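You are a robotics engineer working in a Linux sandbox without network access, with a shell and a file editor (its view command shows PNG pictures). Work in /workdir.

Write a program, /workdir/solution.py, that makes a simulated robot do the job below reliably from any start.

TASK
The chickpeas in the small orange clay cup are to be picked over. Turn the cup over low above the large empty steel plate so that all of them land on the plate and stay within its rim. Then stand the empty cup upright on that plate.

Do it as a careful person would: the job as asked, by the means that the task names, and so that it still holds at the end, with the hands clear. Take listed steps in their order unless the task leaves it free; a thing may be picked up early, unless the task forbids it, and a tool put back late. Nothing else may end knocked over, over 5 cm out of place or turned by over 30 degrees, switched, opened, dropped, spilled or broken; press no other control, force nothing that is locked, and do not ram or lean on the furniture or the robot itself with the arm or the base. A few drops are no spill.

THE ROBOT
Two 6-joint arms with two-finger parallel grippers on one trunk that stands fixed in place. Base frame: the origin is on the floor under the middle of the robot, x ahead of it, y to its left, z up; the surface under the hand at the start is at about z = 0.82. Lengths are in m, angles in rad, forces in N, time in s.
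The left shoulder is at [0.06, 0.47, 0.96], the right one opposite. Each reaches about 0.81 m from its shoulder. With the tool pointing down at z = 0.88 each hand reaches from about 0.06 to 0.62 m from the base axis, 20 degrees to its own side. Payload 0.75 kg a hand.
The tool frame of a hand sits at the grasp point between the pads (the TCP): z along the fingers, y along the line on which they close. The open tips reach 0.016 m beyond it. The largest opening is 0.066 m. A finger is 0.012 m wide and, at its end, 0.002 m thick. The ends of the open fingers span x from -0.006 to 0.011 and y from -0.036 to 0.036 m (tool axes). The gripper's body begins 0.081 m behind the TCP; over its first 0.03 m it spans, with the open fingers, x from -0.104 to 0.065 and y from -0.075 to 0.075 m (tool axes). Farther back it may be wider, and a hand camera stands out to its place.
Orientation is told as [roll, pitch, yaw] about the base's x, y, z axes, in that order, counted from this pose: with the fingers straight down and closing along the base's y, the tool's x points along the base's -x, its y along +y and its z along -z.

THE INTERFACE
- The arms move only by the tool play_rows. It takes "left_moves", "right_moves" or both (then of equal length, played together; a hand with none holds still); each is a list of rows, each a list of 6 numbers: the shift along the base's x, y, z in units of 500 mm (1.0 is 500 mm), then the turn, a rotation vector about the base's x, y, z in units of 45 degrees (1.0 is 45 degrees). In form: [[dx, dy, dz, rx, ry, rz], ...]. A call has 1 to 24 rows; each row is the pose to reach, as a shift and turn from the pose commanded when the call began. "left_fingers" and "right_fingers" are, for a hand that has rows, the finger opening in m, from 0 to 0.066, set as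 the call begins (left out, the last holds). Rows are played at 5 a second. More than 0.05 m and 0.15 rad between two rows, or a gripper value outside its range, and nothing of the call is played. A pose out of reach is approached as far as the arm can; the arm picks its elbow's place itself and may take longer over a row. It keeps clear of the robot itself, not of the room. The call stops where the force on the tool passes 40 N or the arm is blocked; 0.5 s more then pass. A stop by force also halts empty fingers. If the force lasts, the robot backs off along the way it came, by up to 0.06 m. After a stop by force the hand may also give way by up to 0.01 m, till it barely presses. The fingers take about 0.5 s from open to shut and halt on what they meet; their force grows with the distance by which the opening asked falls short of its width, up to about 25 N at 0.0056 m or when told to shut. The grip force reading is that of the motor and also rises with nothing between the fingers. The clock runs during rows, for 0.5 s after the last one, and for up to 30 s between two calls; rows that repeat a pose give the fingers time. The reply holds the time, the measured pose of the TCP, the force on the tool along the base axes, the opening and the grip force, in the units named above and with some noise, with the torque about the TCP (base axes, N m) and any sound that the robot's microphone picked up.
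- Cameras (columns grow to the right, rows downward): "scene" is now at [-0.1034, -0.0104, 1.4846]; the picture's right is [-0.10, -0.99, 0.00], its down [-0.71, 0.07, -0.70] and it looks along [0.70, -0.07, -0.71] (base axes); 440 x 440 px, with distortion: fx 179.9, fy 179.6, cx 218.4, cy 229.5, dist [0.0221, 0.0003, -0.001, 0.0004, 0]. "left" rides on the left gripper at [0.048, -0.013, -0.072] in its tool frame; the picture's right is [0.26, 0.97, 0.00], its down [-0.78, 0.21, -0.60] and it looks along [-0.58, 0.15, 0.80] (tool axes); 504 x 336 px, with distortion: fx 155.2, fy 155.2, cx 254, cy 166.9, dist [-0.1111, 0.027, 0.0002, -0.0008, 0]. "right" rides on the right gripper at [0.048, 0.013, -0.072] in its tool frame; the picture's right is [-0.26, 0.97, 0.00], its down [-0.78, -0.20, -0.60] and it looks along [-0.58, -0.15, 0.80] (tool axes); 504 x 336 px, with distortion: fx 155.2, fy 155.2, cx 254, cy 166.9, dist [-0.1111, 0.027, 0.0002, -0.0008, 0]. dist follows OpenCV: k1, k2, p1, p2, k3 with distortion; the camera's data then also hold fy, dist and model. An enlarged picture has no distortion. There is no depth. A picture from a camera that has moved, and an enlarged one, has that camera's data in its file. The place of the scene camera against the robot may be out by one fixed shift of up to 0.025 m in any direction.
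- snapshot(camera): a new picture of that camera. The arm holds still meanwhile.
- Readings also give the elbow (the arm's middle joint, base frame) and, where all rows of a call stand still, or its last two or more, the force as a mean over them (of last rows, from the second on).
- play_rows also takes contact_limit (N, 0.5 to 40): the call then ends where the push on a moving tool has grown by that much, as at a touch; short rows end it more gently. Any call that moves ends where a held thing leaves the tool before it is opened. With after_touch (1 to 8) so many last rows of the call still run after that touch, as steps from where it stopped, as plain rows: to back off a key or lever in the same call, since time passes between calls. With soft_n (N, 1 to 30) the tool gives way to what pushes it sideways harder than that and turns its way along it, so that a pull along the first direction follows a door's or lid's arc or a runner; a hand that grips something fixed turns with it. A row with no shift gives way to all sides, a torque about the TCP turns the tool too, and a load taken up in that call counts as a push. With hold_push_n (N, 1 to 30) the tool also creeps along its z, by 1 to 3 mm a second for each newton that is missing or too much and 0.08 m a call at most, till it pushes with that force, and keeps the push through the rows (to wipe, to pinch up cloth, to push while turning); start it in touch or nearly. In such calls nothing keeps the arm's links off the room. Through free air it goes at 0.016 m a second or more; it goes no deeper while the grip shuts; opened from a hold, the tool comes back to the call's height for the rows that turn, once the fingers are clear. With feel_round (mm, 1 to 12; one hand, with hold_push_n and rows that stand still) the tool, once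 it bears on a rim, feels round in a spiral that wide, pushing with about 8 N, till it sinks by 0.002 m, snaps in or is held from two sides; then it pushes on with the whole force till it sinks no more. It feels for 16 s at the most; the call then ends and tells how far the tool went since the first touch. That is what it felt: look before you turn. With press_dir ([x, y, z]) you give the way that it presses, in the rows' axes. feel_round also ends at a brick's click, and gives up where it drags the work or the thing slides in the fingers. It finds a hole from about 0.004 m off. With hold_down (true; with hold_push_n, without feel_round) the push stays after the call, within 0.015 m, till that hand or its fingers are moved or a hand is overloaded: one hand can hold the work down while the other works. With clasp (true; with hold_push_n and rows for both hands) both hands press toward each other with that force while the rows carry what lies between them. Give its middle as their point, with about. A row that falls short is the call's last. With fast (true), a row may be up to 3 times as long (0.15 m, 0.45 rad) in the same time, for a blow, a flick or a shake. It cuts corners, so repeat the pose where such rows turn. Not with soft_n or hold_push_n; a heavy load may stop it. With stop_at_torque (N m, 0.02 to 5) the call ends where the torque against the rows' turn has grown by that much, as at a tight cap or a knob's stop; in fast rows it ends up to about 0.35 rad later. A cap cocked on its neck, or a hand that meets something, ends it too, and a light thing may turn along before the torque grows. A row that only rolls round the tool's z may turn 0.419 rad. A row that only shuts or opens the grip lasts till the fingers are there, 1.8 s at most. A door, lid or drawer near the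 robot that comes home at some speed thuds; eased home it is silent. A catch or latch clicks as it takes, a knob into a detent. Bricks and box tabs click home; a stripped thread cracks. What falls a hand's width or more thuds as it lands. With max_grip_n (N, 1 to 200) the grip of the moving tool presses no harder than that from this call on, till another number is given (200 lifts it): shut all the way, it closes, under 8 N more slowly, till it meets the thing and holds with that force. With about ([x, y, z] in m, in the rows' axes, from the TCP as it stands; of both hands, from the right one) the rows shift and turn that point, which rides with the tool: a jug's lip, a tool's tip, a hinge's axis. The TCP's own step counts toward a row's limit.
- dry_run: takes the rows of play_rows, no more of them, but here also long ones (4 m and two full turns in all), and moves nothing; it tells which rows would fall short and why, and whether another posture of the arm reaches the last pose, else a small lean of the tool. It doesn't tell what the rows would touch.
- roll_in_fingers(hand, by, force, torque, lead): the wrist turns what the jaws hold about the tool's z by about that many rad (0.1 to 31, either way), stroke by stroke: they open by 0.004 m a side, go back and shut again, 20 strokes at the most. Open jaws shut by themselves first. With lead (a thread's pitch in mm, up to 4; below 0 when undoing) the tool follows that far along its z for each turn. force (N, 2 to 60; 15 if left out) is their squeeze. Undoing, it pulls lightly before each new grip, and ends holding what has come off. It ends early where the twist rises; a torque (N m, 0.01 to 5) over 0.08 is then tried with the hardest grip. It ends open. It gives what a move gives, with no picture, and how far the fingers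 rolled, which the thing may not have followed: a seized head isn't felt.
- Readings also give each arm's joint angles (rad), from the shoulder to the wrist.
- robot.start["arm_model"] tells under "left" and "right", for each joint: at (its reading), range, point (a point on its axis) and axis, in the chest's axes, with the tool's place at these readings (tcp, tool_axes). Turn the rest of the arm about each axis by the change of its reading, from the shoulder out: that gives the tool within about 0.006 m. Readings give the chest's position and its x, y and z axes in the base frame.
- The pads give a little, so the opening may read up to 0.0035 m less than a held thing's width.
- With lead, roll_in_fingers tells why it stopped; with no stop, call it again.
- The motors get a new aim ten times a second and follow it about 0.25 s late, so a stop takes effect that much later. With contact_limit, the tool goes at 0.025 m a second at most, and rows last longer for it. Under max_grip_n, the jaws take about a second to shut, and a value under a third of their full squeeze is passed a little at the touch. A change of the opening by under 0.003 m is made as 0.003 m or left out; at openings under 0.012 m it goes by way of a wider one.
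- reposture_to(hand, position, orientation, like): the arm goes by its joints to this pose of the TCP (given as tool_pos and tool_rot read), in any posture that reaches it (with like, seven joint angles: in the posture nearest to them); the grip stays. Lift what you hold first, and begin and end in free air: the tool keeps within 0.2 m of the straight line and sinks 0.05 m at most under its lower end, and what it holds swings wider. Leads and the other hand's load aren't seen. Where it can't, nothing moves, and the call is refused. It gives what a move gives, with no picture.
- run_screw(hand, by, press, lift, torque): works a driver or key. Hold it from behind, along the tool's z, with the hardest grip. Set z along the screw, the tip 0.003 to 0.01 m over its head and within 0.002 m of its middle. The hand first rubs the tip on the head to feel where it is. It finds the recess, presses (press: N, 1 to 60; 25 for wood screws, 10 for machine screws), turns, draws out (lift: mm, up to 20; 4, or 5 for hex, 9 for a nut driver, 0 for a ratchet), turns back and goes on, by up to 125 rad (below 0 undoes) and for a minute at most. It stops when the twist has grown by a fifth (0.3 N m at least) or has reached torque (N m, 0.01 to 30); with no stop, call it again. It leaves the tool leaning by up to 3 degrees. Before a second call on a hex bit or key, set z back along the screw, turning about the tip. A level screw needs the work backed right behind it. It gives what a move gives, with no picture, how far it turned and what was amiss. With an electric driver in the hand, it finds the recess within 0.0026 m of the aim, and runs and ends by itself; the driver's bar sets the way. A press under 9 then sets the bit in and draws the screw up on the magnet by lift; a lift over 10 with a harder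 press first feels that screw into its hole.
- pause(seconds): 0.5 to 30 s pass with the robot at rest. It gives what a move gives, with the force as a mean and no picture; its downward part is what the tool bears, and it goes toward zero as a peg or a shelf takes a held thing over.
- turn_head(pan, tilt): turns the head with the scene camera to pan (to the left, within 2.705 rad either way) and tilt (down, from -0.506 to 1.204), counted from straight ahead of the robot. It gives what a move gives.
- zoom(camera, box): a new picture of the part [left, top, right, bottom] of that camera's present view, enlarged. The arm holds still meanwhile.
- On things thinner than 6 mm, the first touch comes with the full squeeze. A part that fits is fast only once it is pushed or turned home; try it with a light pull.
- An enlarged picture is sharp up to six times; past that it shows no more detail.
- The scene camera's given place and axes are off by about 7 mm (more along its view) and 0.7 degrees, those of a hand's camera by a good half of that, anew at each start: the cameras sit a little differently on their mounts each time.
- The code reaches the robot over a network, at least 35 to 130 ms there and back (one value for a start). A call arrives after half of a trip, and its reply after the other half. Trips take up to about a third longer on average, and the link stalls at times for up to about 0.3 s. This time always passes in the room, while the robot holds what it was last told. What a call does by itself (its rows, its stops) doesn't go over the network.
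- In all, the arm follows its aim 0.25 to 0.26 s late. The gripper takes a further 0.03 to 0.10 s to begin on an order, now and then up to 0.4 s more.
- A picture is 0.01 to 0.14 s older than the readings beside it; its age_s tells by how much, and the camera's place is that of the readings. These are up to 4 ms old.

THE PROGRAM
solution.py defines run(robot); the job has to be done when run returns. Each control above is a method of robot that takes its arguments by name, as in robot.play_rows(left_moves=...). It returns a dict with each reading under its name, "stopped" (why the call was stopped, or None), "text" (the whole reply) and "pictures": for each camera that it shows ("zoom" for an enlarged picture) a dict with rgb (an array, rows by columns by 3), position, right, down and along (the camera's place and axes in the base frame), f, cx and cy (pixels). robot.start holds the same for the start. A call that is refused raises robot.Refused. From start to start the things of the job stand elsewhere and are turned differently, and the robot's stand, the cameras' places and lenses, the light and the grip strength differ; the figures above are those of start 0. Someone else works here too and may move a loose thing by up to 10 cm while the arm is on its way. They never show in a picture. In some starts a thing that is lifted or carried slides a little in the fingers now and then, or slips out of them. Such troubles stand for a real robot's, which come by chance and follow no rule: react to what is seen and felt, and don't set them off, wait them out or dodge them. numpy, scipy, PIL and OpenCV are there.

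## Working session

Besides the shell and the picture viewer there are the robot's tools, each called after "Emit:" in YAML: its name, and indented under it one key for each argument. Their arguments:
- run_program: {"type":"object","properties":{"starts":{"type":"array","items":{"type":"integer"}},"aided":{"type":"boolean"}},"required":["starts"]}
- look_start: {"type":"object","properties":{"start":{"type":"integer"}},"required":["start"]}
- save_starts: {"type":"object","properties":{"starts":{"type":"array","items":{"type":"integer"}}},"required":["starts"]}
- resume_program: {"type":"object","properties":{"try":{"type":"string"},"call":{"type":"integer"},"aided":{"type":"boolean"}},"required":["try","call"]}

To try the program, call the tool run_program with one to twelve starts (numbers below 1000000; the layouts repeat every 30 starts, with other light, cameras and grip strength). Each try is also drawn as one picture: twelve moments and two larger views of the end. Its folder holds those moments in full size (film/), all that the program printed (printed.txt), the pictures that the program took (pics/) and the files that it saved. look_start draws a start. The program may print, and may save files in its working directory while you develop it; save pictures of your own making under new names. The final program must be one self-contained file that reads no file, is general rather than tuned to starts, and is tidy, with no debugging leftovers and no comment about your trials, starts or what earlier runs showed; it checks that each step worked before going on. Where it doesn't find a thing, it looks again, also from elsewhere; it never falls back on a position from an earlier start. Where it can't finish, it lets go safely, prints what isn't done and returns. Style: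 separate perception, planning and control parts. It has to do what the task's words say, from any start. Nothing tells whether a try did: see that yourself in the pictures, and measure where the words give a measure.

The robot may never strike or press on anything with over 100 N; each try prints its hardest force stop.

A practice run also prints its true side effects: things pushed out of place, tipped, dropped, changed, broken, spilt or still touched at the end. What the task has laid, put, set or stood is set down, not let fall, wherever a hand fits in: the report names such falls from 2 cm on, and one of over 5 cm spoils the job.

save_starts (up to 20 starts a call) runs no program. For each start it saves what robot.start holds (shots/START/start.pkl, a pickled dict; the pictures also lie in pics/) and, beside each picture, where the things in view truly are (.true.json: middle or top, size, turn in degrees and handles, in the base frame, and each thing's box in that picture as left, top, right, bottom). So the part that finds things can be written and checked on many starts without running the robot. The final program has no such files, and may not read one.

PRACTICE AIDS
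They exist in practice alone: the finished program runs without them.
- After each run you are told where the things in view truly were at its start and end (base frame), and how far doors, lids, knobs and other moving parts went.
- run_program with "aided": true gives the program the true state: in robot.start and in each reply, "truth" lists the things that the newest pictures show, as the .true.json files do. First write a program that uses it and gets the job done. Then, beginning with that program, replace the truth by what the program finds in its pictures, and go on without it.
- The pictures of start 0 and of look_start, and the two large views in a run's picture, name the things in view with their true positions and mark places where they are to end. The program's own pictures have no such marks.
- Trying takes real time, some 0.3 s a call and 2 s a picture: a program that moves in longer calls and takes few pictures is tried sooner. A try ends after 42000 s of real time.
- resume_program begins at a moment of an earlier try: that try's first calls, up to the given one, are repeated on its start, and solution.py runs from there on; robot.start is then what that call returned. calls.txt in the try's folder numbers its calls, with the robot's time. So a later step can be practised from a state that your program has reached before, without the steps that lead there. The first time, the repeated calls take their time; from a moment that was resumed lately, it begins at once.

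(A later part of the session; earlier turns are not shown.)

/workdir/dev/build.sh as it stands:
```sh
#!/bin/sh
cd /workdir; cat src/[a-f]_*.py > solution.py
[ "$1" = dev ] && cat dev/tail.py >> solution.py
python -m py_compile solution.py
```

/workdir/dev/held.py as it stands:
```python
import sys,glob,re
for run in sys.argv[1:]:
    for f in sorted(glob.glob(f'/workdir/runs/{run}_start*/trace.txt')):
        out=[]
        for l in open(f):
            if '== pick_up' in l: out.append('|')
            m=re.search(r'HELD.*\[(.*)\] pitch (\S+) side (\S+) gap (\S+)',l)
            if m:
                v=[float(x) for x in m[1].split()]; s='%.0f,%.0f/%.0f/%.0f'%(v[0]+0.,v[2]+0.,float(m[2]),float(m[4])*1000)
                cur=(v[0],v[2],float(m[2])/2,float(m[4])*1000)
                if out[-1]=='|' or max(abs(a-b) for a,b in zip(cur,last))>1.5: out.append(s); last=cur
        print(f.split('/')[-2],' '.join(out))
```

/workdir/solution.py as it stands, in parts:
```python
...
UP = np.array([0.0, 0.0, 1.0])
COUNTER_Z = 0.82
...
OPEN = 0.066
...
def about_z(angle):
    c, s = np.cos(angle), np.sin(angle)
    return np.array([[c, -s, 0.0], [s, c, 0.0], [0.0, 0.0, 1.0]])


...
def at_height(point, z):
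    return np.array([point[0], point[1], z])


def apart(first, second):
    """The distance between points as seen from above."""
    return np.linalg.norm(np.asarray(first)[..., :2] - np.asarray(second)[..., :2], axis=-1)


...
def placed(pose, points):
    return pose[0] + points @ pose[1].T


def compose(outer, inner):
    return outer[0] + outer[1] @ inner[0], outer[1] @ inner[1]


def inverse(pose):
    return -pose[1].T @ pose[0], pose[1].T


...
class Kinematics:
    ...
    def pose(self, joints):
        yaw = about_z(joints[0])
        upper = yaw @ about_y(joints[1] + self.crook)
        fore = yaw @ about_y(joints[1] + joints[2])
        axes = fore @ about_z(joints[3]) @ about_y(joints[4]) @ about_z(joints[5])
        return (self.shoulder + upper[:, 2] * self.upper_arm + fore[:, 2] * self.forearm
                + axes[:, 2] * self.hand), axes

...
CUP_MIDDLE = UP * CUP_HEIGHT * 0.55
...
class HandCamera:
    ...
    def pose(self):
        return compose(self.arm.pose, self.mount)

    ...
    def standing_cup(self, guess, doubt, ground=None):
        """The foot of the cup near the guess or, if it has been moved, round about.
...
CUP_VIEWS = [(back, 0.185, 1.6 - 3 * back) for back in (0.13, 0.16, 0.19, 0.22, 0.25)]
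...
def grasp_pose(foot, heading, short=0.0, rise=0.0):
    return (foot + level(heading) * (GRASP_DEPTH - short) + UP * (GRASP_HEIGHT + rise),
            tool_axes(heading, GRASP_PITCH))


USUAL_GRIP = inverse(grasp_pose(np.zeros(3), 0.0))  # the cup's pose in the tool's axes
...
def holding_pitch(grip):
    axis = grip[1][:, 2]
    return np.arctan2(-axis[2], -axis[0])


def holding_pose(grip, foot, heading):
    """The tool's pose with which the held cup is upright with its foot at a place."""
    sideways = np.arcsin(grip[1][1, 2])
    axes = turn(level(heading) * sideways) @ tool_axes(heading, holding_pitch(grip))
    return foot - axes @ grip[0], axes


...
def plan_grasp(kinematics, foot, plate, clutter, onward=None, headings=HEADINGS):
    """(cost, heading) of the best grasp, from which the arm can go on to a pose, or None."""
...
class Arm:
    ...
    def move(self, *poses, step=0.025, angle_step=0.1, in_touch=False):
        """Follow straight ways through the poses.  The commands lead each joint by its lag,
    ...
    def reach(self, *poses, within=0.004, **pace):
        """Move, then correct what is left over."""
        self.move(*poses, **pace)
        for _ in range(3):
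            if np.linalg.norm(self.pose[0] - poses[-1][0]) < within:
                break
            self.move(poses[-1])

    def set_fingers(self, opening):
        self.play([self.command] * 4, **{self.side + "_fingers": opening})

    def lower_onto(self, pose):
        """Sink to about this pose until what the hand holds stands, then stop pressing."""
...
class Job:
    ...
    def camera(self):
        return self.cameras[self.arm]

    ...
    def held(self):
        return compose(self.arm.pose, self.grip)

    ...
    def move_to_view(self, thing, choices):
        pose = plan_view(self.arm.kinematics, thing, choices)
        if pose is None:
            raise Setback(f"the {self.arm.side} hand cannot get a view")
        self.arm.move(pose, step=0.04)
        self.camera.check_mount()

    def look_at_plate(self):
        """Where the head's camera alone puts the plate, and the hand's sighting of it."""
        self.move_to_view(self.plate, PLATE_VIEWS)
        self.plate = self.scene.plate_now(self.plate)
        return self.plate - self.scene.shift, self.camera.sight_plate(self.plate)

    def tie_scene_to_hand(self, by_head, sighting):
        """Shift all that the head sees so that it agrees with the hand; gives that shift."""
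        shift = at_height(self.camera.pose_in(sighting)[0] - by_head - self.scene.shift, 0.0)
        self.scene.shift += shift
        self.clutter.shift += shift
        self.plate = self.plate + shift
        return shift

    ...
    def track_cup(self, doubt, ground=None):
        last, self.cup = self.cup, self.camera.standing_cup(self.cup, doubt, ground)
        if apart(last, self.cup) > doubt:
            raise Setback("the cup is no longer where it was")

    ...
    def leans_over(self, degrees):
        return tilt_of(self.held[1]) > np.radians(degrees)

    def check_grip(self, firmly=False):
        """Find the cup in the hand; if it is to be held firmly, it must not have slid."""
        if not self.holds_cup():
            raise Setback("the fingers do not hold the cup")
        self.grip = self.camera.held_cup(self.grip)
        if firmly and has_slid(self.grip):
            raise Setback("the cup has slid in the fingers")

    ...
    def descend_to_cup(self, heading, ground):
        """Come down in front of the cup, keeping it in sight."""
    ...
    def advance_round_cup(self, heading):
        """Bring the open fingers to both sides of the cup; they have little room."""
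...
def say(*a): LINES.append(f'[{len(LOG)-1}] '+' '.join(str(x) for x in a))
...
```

Emit:
run_program:
  starts: [72,12,31,43,37]
  aided: true

```text
start 72: the program ran to its end; ended at 194 s after 218 calls; force stops 0; side effects: clay cup tipped; something was spilt; picture: runs/031_start72/film.png
truly, at the start (base frame, m): clay cup middle [0.466, -0.072, 0.855], turned -42.0 degrees; thali plate middle [0.484, 0.164, 0.833], turned 178.0 degrees
truly, at the end (base frame, m): clay cup middle [0.471, -0.073, 0.848], turned -74.0 degrees; thali plate middle [0.484, 0.164, 0.833], turned 178.0 degrees; dough ball middle [0.5, -0.54, 0.839]; thali plate middle [0.5, -0.57, 0.833], turned -180.0 degrees; dough ball middle [0.5, -0.6, 0.839]; puri press lid middle [0.601, -0.29, 0.857], turned to -0.0 degrees (shut 0.0, open 105.0)
truly, parts that move: puri press lid turns from 0 (shut) to 105 (open) degrees: -0 at the start, -0 to -0 on the way, -0 at the end; churn crank turns from 0 (shut) to 360 (open) degrees: -0 at the start, -0 to -0 on the way, -0 at the end; churn paddle turns from 0 (shut) to 360 (open) degrees: -0 at the start, -0 to -0 on the way, -0 at the end; utensil drawer slides from 0 (shut) to 336 (open) mm: 0 at the start, 0 to 0 on the way, 0 at the end; churn head slides from 0 (shut) to 140 (open) mm: -0 at the start, -0 to -0 on the way, -0 at the end; hand mill crank turns from 0 (shut) to 360 (open) degrees: -0 at the start, -0 to -0 on the way, -0 at the end
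Setback: the right arm stopped: stopped in row 5 (right hand): the held thing left the tool; the commanded pose is now the measured one
Setback: the large plate and an upright cup are not both to be seen
Setback: the large plate and an upright cup are not both to be seen
Setback: the large plate and an upright cup are not both to be seen
Setback: the large plate and an upright cup are not both to be seen
Setback: the large plate and an upright cup are not both to be seen
Setback: the large plate and an upright cup are not both to be seen
Setback: the large plate and an upright cup are not both to be seen
Setback: the large plate and an upright cup are not both to be seen
Setback: the large plate and an upright cup are not both to be seen
Not done: pouring all the chickpeas onto the plate, standing the empty cup on the plate.

start 12: the program ran to its end; ended at 179 s after 167 calls; force stops 0; side effects: none; picture: runs/031_start12/film.png
truly, at the start (base frame, m): clay cup middle [0.466, -0.072, 0.855], turned -42.0 degrees; thali plate middle [0.484, 0.164, 0.833], turned 178.0 degrees; hand mill crank middle [0.69, 0.316, 0.898], turned to -0.0 degrees (shut 0.0, open 360.0); puri press lid middle [0.601, -0.29, 0.857], turned to -0.0 degrees (shut 0.0, open 105.0)
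truly, at the end (base frame, m): clay cup middle [0.467, -0.072, 0.855], turned 39.0 degrees; thali plate middle [0.484, 0.164, 0.833], turned 178.0 degrees; dough ball middle [0.5, -0.54, 0.839]; thali plate middle [0.5, -0.57, 0.833], turned 180.0 degrees; dough ball middle [0.5, -0.6, 0.839]; puri press lid middle [0.601, -0.29, 0.857], turned to -0.0 degrees (shut 0.0, open 105.0)
truly, parts that move: hand mill crank turns from 0 (shut) to 360 (open) degrees: -0 at the start, -0 to -0 on the way, -0 at the end; puri press lid turns from 0 (shut) to 105 (open) degrees: -0 at the start, -0 to -0 on the way, -0 at the end; churn crank turns from 0 (shut) to 360 (open) degrees: -0 at the start, -0 to -0 on the way, -0 at the end; churn paddle turns from 0 (shut) to 360 (open) degrees: -0 at the start, -0 to -0 on the way, -0 at the end; utensil drawer slides from 0 (shut) to 336 (open) mm: 0 at the start, 0 to 0 on the way, 0 at the end; churn head slides from 0 (shut) to 140 (open) mm: -0 at the start, -0 to -0 on the way, -0 at the end
Done.

start 31: the program ran to its end; ended at 281 s after 291 calls; force stops 0; side effects: clay cup tipped; spilled 7 ml or g; something was spilt; picture: runs/031_start31/film.png
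truly, at the start (base frame, m): clay cup middle [0.446, -0.247, 0.855], turned 70.0 degrees; thali plate middle [0.439, 0.072, 0.833], turned 84.0 degrees; puri press lid middle [0.551, -0.34, 0.857], turned to -0.0 degrees (shut 0.0, open 105.0)
truly, at the end (base frame, m): clay cup middle [0.442, -0.232, 0.848], turned 49.0 degrees; thali plate middle [0.439, 0.072, 0.833], turned 84.0 degrees; dough ball middle [0.45, -0.59, 0.839]; thali plate middle [0.45, -0.62, 0.833], turned -180.0 degrees; dough ball middle [0.45, -0.65, 0.839]; puri press lid middle [0.551, -0.34, 0.857], turned to -0.0 degrees (shut 0.0, open 105.0)
truly, parts that move: puri press lid turns from 0 (shut) to 105 (open) degrees: -0 at the start, -0 to -0 on the way, -0 at the end; churn crank turns from 0 (shut) to 360 (open) degrees: -0 at the start, -0 to -0 on the way, -0 at the end; churn paddle turns from 0 (shut) to 360 (open) degrees: -0 at the start, -0 to -0 on the way, -0 at the end; churn head slides from 0 (shut) to 140 (open) mm: -0 at the start, -0 to -0 on the way, -0 at the end; utensil drawer slides from 0 (shut) to 336 (open) mm: 0 at the start, 0 to 0 on the way, 0 at the end; hand mill crank turns from 0 (shut) to 360 (open) degrees: -0 at the start, -0 to -0 on the way, -0 at the end
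Setback: the cup has slid in the fingers
Setback: the right arm stopped: stopped in row 5 (right hand): the held thing left the tool; the commanded pose is now the measured one
Setback: the large plate and an upright cup are not both to be seen
Setback: the large plate and an upright cup are not both to be seen
Setback: the large plate and an upright cup are not both to be seen
Setback: the large plate and an upright cup are not both to be seen
Setback: the large plate and an upright cup are not both to be seen
Setback: the large plate and an upright cup are not both to be seen
Setback: the large plate and an upright cup are not both to be seen
Setback: the large plate and an upright cup are not both to be seen
Not done: pouring all the chickpeas onto the plate, standing the empty cup on the plate.

start 43: the program ran to its end; ended at 216 s after 203 calls; force stops 0; side effects: none; picture: runs/031_start43/film.png
truly, at the start (base frame, m): clay cup middle [0.474, -0.218, 0.855], turned 143.0 degrees; thali plate middle [0.413, 0.023, 0.833], turned -3.0 degrees; puri press lid middle [0.551, -0.39, 0.857], turned to -0.0 degrees (shut 0.0, open 105.0); hand mill crank middle [0.64, 0.216, 0.898], turned to -0.0 degrees (shut 0.0, open 360.0)
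truly, at the end (base frame, m): clay cup middle [0.482, -0.216, 0.855], turned -168.0 degrees; thali plate middle [0.413, 0.023, 0.833], turned -3.0 degrees; dough ball middle [0.45, -0.64, 0.839]; puri press lid middle [0.551, -0.39, 0.857], turned to -0.0 degrees (shut 0.0, open 105.0); thali plate middle [0.45, -0.67, 0.833], turned 180.0 degrees; dough ball middle [0.45, -0.7, 0.839]
truly, parts that move: puri press lid turns from 0 (shut) to 105 (open) degrees: -0 at the start, -0 to -0 on the way, -0 at the end; hand mill crank turns from 0 (shut) to 360 (open) degrees: -0 at the start, -0 to -0 on the way, -0 at the end; churn paddle turns from 0 (shut) to 360 (open) degrees: -0 at the start, -0 to -0 on the way, -0 at the end; churn crank turns from 0 (shut) to 360 (open) degrees: -0 at the start, -0 to -0 on the way, -0 at the end; churn head slides from 0 (shut) to 140 (open) mm: -0 at the start, -0 to -0 on the way, -0 at the end; utensil drawer slides from 0 (shut) to 336 (open) mm: 0 at the start, 0 to 0 on the way, 0 at the end
Setback: the cup has slid in the fingers
Setback: the cup has slid in the fingers
Done.

start 37: the program ran to its end; ended at 272 s after 234 calls; force stops 0; side effects: none; picture: runs/031_start37/film.png
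truly, at the start (base frame, m): clay cup middle [0.413, -0.181, 0.855], turned -95.0 degrees; thali plate middle [0.408, 0.293, 0.833], turned 2.0 degrees; hand mill crank middle [0.64, 0.316, 0.898], turned to -0.0 degrees (shut 0.0, open 360.0); puri press lid middle [0.551, -0.29, 0.857], turned to -0.0 degrees (shut 0.0, open 105.0)
truly, at the end (base frame, m): clay cup middle [0.42, -0.176, 0.855], turned -108.0 degrees; thali plate middle [0.408, 0.293, 0.833], turned 2.0 degrees; dough ball middle [0.45, -0.54, 0.839]; thali plate middle [0.45, -0.57, 0.833], turned 180.0 degrees; dough ball middle [0.45, -0.6, 0.839]; puri press lid middle [0.551, -0.29, 0.857], turned to -0.0 degrees (shut 0.0, open 105.0); hand mill crank middle [0.64, 0.316, 0.898], turned to -0.0 degrees (shut 0.0, open 360.0)
truly, parts that move: hand mill crank turns from 0 (shut) to 360 (open) degrees: -0 at the start, -0 to -0 on the way, -0 at the end; puri press lid turns from 0 (shut) to 105 (open) degrees: -0 at the start, -0 to -0 on the way, -0 at the end; utensil drawer slides from 0 (shut) to 336 (open) mm: 0 at the start, 0 to 0 on the way, 0 at the end; churn paddle turns from 0 (shut) to 360 (open) degrees: -0 at the start, -0 to -0 on the way, -0 at the end; churn crank turns from 0 (shut) to 360 (open) degrees: -0 at the start, -0 to -0 on the way, -0 at the end; churn head slides from 0 (shut) to 140 (open) mm: -0 at the start, -0 to -0 on the way, -0 at the end
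Setback: the cup has slid in the fingers
Setback: the cup has slid in the fingers
Done.
```

```bash
cd /workdir && python dev/held.py 031; grep -h SETBACK runs/031*/trace.txt | cut -d' ' -f2- | sort | uniq -c
```

```text
031_start12 | -2,-0/41/56 | 0,1/41/55 | -1,-2/41/53 | -2,0/41/53 | 1,1/41/55 | 1,0/41/57 | -1,-1/41/56 | -1,-2/41/54 | -0,-2/41/54 | 0,2/41/54
031_start31 | -0,1/39/56 | -2,-1/40/56 | 1,-1/39/56 | -2,-1/40/53 | -1,1/39/53 5,-30/67/56 | -1,0/39/54 | 2,-1/39/53
031_start37 | -2,2/40/56 | -2,-0/41/55 | 0,-1/41/53 | 2,0/40/53 1,-32/74/55 1,-32/71/55 | -1,-1/41/54 | -2,-1/41/53 | -1,-1/40/54 -2,-20/43/56 | -1,-0/41/55 | 0,-1/40/54 | 1,1/40/53
031_start43 | -2,1/41/54 | -1,-2/41/53 | 1,2/41/54 | 2,1/42/56 | 1,1/41/56 -3,-18/42/57 | -2,-1/41/52 | -0,-1/41/54 | -2,0/41/55 | -0,0/41/56 | -1,-1/41/55 -3,-36/48/57
031_start72 | -0,0/41/56 | 0,1/41/55 | 0,-0/41/53
      5 SETBACK the cup has slid in the fingers
     17 SETBACK the large plate and an upright cup are not both to be seen
      2 SETBACK the right arm stopped: stopped in row 5 (right hand): the held thing left the tool; the commanded pose is now the measured one
```

```bash
cd /workdir
cat > dev/exp_slack.py <<'EOF'

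# ---- experiment: loosen the grip by hand at low height
VARS=[(.035,.019),(.029,.023),(.027,.017)]
RES=[]
def setvar(v):
    global GRASP_HEIGHT,GRASP_DEPTH,USUAL_GRIP
    GRASP_HEIGHT,GRASP_DEPTH=v; USUAL_GRIP=inverse(grasp_pose(np.zeros(3),0.0))
def _attempt(self):
    if len(RES)>=21: self.poured=self.stood=self.landed=True; self.survey=lambda: None; return
    arm=self.arm=min(self.arms,key=lambda a: (plan_grasp(a.kinematics,self.cup,self.plate,self.clutter) or [9])[0]+apart(a.kinematics.shoulder,self.cup)*3)
    by_head, sighting = self.look_at_plate()
    self.cup = self.cup + self.tie_scene_to_hand(by_head, sighting)
    self.move_to_view(self.cup, CUP_VIEWS); self.cup = self.camera.standing_cup(self.cup, 0.03, COUNTER_Z)
    heading=plan_grasp(arm.kinematics,self.cup,self.plate,self.clutter)[1]
    self.descend_to_cup(heading,COUNTER_Z); self.advance_round_cup(heading); home=at_height(self.cup,COUNTER_Z)
    while len(RES)<21:
        v=VARS[len(RES)%3]; setvar(v); self.track_cup(0.02)
        for _ in range(3):
            arm.move(grasp_pose(self.cup,heading),step=0.007); self.track_cup(0.012)
            if np.linalg.norm(arm.pose[0]-grasp_pose(self.cup,heading)[0])<0.0025: break
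        self.grip = compose(inverse(arm.pose), (self.cup, about_z(heading)))
        arm.set_fingers(0.0); g0=arm.gap
        arm.reach(holding_pose(self.grip,home+UP*0.029,heading),step=0.012,within=0.003); self.check_grip(); a=self.grip
        RES.append(v)
        arm.set_fingers(g0+0.0023); g1=arm.gap; arm.set_fingers(0.0); self.check_grip(); b=self.grip
        say('RES',v,'g %.1f %.1f %.1f'%(g0*1000,g1*1000,arm.gap*1000),'slide %.0f swing %.0f'%(-((placed(b,CUP_MIDDLE)-placed(a,CUP_MIDDLE))@a[1])[2]*1000,np.degrees(holding_pitch(b)-holding_pitch(a))))
        for _ in range(3):
            arm.reach(holding_pose(self.grip, home + UP * 0.014, heading+0.1), step=0.01); self.check_grip()
            if not self.leans_over(5): break
        arm.lower_onto(holding_pose(self.grip, home, heading+0.1))
        self.cup=self.held[0]; arm.set_fingers(OPEN); self.grip=None
        arm.move(grasp_pose(self.cup,heading),step=0.007)
Job.attempt=_attempt; Job.ATTEMPTS=4
EOF
dev/build.sh dev; cat dev/exp_slack.py >> solution.py
```

```text
(no output)
```

Emit:
run_program:
  starts: [32,34,38]
  aided: true

```text
start 32: the program ran to its end; ended at 456 s after 388 calls; force stops 0; side effects: none; picture: runs/032_start32/film.png
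truly, at the start (base frame, m): clay cup middle [0.415, -0.17, 0.855], turned -135.0 degrees; thali plate middle [0.499, 0.066, 0.833], turned 3.0 degrees; puri press lid middle [0.601, -0.39, 0.857], turned to -0.0 degrees (shut 0.0, open 105.0)
truly, at the end (base frame, m): clay cup middle [0.418, -0.17, 0.855], turned -22.0 degrees; thali plate middle [0.499, 0.066, 0.833], turned 3.0 degrees; dough ball middle [0.5, -0.64, 0.839]; puri press lid middle [0.601, -0.39, 0.857], turned to -0.0 degrees (shut 0.0, open 105.0); thali plate middle [0.5, -0.67, 0.833], turned -180.0 degrees; dough ball middle [0.5, -0.7, 0.839]; stove right knob middle [0.142, 0.769, 0.875], turned to -0.0 degrees (shut 0.0, open 150.0)
truly, parts that move: puri press lid turns from 0 (shut) to 105 (open) degrees: -0 at the start, -0 to -0 on the way, -0 at the end; stove right knob turns from 0 (shut) to 150 (open) degrees: -0 at the start, -0 to -0 on the way, -0 at the end; churn paddle turns from 0 (shut) to 360 (open) degrees: -0 at the start, -0 to -0 on the way, -0 at the end; churn crank turns from 0 (shut) to 360 (open) degrees: -0 at the start, -0 to -0 on the way, -0 at the end; churn head slides from 0 (shut) to 140 (open) mm: -0 at the start, -0 to -0 on the way, -0 at the end; hand mill crank turns from 0 (shut) to 360 (open) degrees: -0 at the start, -0 to -0 on the way, -0 at the end; utensil drawer slides from 0 (shut) to 336 (open) mm: 0 at the start, 0 to 0 on the way, 0 at the end
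Done.

start 34: the program ran to its end; ended at 228 s after 211 calls; force stops 0; side effects: clay cup tipped; something was spilt; picture: runs/032_start34/film.png
truly, at the start (base frame, m): clay cup middle [0.416, -0.165, 0.855], turned 160.0 degrees; thali plate middle [0.414, 0.073, 0.833], turned 77.0 degrees; puri press lid middle [0.551, -0.39, 0.857], turned to -0.0 degrees (shut 0.0, open 105.0); hand mill crank middle [0.64, 0.216, 0.898], turned to -0.0 degrees (shut 0.0, open 360.0)
truly, at the end (base frame, m): clay cup middle [0.404, -0.164, 0.848], turned -104.0 degrees; thali plate middle [0.414, 0.073, 0.833], turned 77.0 degrees; dough ball middle [0.45, -0.64, 0.839]; puri press lid middle [0.551, -0.39, 0.857], turned to -0.0 degrees (shut 0.0, open 105.0); thali plate middle [0.45, -0.67, 0.833], turned 180.0 degrees; dough ball middle [0.45, -0.7, 0.839]
truly, parts that move: puri press lid turns from 0 (shut) to 105 (open) degrees: -0 at the start, -0 to -0 on the way, -0 at the end; hand mill crank turns from 0 (shut) to 360 (open) degrees: -0 at the start, -0 to -0 on the way, -0 at the end; churn paddle turns from 0 (shut) to 360 (open) degrees: -0 at the start, -0 to -0 on the way, -0 at the end; churn crank turns from 0 (shut) to 360 (open) degrees: -0 at the start, -0 to -0 on the way, -0 at the end; churn head slides from 0 (shut) to 140 (open) mm: -0 at the start, -0 to -0 on the way, -0 at the end; utensil drawer slides from 0 (shut) to 336 (open) mm: 0 at the start, 0 to 0 on the way, 0 at the end
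Setback: the fingers do not hold the cup
Setback: the large plate and an upright cup are not both to be seen
Setback: the large plate and an upright cup are not both to be seen
Setback: the large plate and an upright cup are not both to be seen
Not done: pouring all the chickpeas onto the plate, standing the empty cup on the plate.

start 38: the program ran to its end; ended at 312 s after 282 calls; force stops 0; side effects: clay cup tipped; picture: runs/032_start38/film.png
truly, at the start (base frame, m): clay cup middle [0.346, -0.158, 0.855], turned 93.0 degrees; thali plate middle [0.426, 0.124, 0.833], turned -100.0 degrees; puri press lid middle [0.551, -0.34, 0.857], turned to -0.0 degrees (shut 0.0, open 105.0); hand mill crank middle [0.64, 0.266, 0.898], turned to -0.0 degrees (shut 0.0, open 360.0)
truly, at the end (base frame, m): clay cup middle [0.329, -0.164, 0.848], turned 112.0 degrees; thali plate middle [0.426, 0.124, 0.833], turned -100.0 degrees; dough ball middle [0.45, -0.59, 0.839]; thali plate middle [0.45, -0.62, 0.833], turned -180.0 degrees; dough ball middle [0.45, -0.65, 0.839]; puri press lid middle [0.551, -0.34, 0.857], turned to -0.0 degrees (shut 0.0, open 105.0)
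truly, parts that move: puri press lid turns from 0 (shut) to 105 (open) degrees: -0 at the start, -0 to -0 on the way, -0 at the end; hand mill crank turns from 0 (shut) to 360 (open) degrees: -0 at the start, -0 to -0 on the way, -0 at the end; churn paddle turns from 0 (shut) to 360 (open) degrees: -0 at the start, -0 to -0 on the way, -0 at the end; churn crank turns from 0 (shut) to 360 (open) degrees: -0 at the start, -0 to -0 on the way, -0 at the end; churn head slides from 0 (shut) to 140 (open) mm: -0 at the start, -0 to -0 on the way, -0 at the end; utensil drawer slides from 0 (shut) to 336 (open) mm: 0 at the start, 0 to 0 on the way, 0 at the end
Setback: the right arm stopped: stopped in row 3 (right hand): the held thing left the tool; the commanded pose is now the measured one
Setback: the right arm stopped: stopped in row 4 (right hand): the held thing left the tool; the commanded pose is now the measured one
Setback: the large plate and an upright cup are not both to be seen
Setback: the large plate and an upright cup are not both to be seen
Not done: pouring all the chickpeas onto the plate, standing the empty cup on the plate.
```

```bash
cd /workdir; grep -h "RES" runs/032*/trace.txt | cut -d' ' -f3- | sort; grep SETBACK runs/032*/trace.txt
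```

```text
(0.027, 0.017) g 51.7 57.0 56.9 slide 30 swing -1
(0.027, 0.017) g 52.0 56.7 56.5 slide 29 swing -2
(0.027, 0.017) g 52.8 57.6 57.4 slide 28 swing -2
(0.027, 0.017) g 53.4 57.8 57.4 slide 29 swing -2
(0.027, 0.017) g 53.4 58.0 57.8 slide 31 swing -2
(0.027, 0.017) g 54.2 58.6 58.1 slide 29 swing -1
(0.027, 0.017) g 54.4 59.1 58.9 slide 30 swing -3
(0.027, 0.017) g 54.8 59.2 58.8 slide 30 swing -2
(0.027, 0.017) g 55.0 59.4 59.0 slide 30 swing -1
(0.027, 0.017) g 55.4 59.4 59.2 slide 28 swing -1
(0.027, 0.017) g 55.5 60.1 59.8 slide 32 swing -2
(0.027, 0.017) g 55.6 59.8 59.4 slide 29 swing -3
(0.029, 0.023) g 51.4 55.9 55.6 slide 30 swing -0
(0.029, 0.023) g 51.7 56.7 56.5 slide 32 swing -3
(0.029, 0.023) g 51.9 56.1 55.6 slide 30 swing -0
(0.029, 0.023) g 52.5 57.1 56.6 slide 29 swing -1
(0.029, 0.023) g 53.2 58.9 58.7 slide 7 swing -12
(0.029, 0.023) g 53.4 57.4 57.1 slide 17 swing -1
(0.029, 0.023) g 53.9 58.8 58.5 slide 31 swing -1
(0.029, 0.023) g 54.1 58.3 57.9 slide 27 swing -1
(0.029, 0.023) g 54.3 58.9 58.8 slide 31 swing -2
(0.029, 0.023) g 54.9 57.9 57.4 slide 5 swing 0
(0.029, 0.023) g 55.0 59.5 59.4 slide 31 swing -1
(0.029, 0.023) g 55.2 59.5 59.4 slide 29 swing -1
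(0.029, 0.023) g 55.2 59.7 59.4 slide 14 swing -0
(0.035, 0.019) g 52.6 57.4 57.3 slide 29 swing -0
(0.035, 0.019) g 53.2 57.8 57.8 slide 28 swing -1
(0.035, 0.019) g 53.6 58.7 58.3 slide 30 swing -1
(0.035, 0.019) g 54.2 59.5 59.2 slide 32 swing -1
(0.035, 0.019) g 54.4 59.2 58.9 slide 31 swing -1
(0.035, 0.019) g 54.6 58.2 57.8 slide 29 swing -2
(0.035, 0.019) g 54.8 58.9 58.7 slide 33 swing -2
(0.035, 0.019) g 54.8 59.4 59.2 slide 28 swing -1
(0.035, 0.019) g 55.8 60.3 59.8 slide 29 swing -1
(0.035, 0.019) g 55.9 60.4 60.3 slide 29 swing -1
(0.035, 0.019) g 56.3 60.6 60.1 slide 30 swing -1
(0.035, 0.019) g 56.7 61.1 60.7 slide 31 swing -1
(0.035, 0.019) g 56.9 61.1 60.7 slide 29 swing -0
(0.035, 0.019) g 56.9 61.3 61.3 slide 31 swing -1
runs/032_start34/trace.txt:[156] SETBACK the fingers do not hold the cup
runs/032_start34/trace.txt:[176] SETBACK the large plate and an upright cup are not both to be seen
runs/032_start34/trace.txt:[194] SETBACK the large plate and an upright cup are not both to be seen
runs/032_start34/trace.txt:[211] SETBACK the large plate and an upright cup are not both to be seen
runs/032_start38/trace.txt:[45] SETBACK the right arm stopped: stopped in row 3 (right hand): the held thing left the tool; the commanded pose is now the measured one
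runs/032_start38/trace.txt:[246] SETBACK the right arm stopped: stopped in row 4 (right hand): the held thing left the tool; the commanded pose is now the measured one
runs/032_start38/trace.txt:[266] SETBACK the large plate and an upright cup are not both to be seen
runs/032_start38/trace.txt:[282] SETBACK the large plate and an upright cup are not both to be seen
```

```bash
cd /workdir && wc -l src/*.py && cat dev/build.sh && ls dev && ls
```

```text
  187 src/a_head.py
  276 src/b_view.py
  242 src/c_hand.py
  298 src/d_plan.py
  118 src/e_control.py
  324 src/f_job.py
 1445 total
#!/bin/sh
cd /workdir; cat src/[a-f]_*.py > solution.py
[ "$1" = dev ] && cat dev/tail.py >> solution.py
python -m py_compile solution.py
base.py
build.sh
e1.py
e2.py
e3.py
e4.py
e5.py
ed.py
exp_lift.py
exp_slack.py
exp_slip.py
gf.py
held.py
jb.py
kin.py
lagfit.py
lagfit2.py
lagrows.npy
lk.py
mont.py
prof.py
replay.py
show.py
slips.py
sol_009.py
src_v1
t.py
t1.py
t10.py
t11.py
t12.py
t13.py
t2.py
t3.py
t4.py
t5.py
t6.py
t7.py
t8.py
t9.py
tail.py
tp.py
var.sh
__pycache__
dev
pics
runs
shots
solution.py
src
start0
summ.py
```

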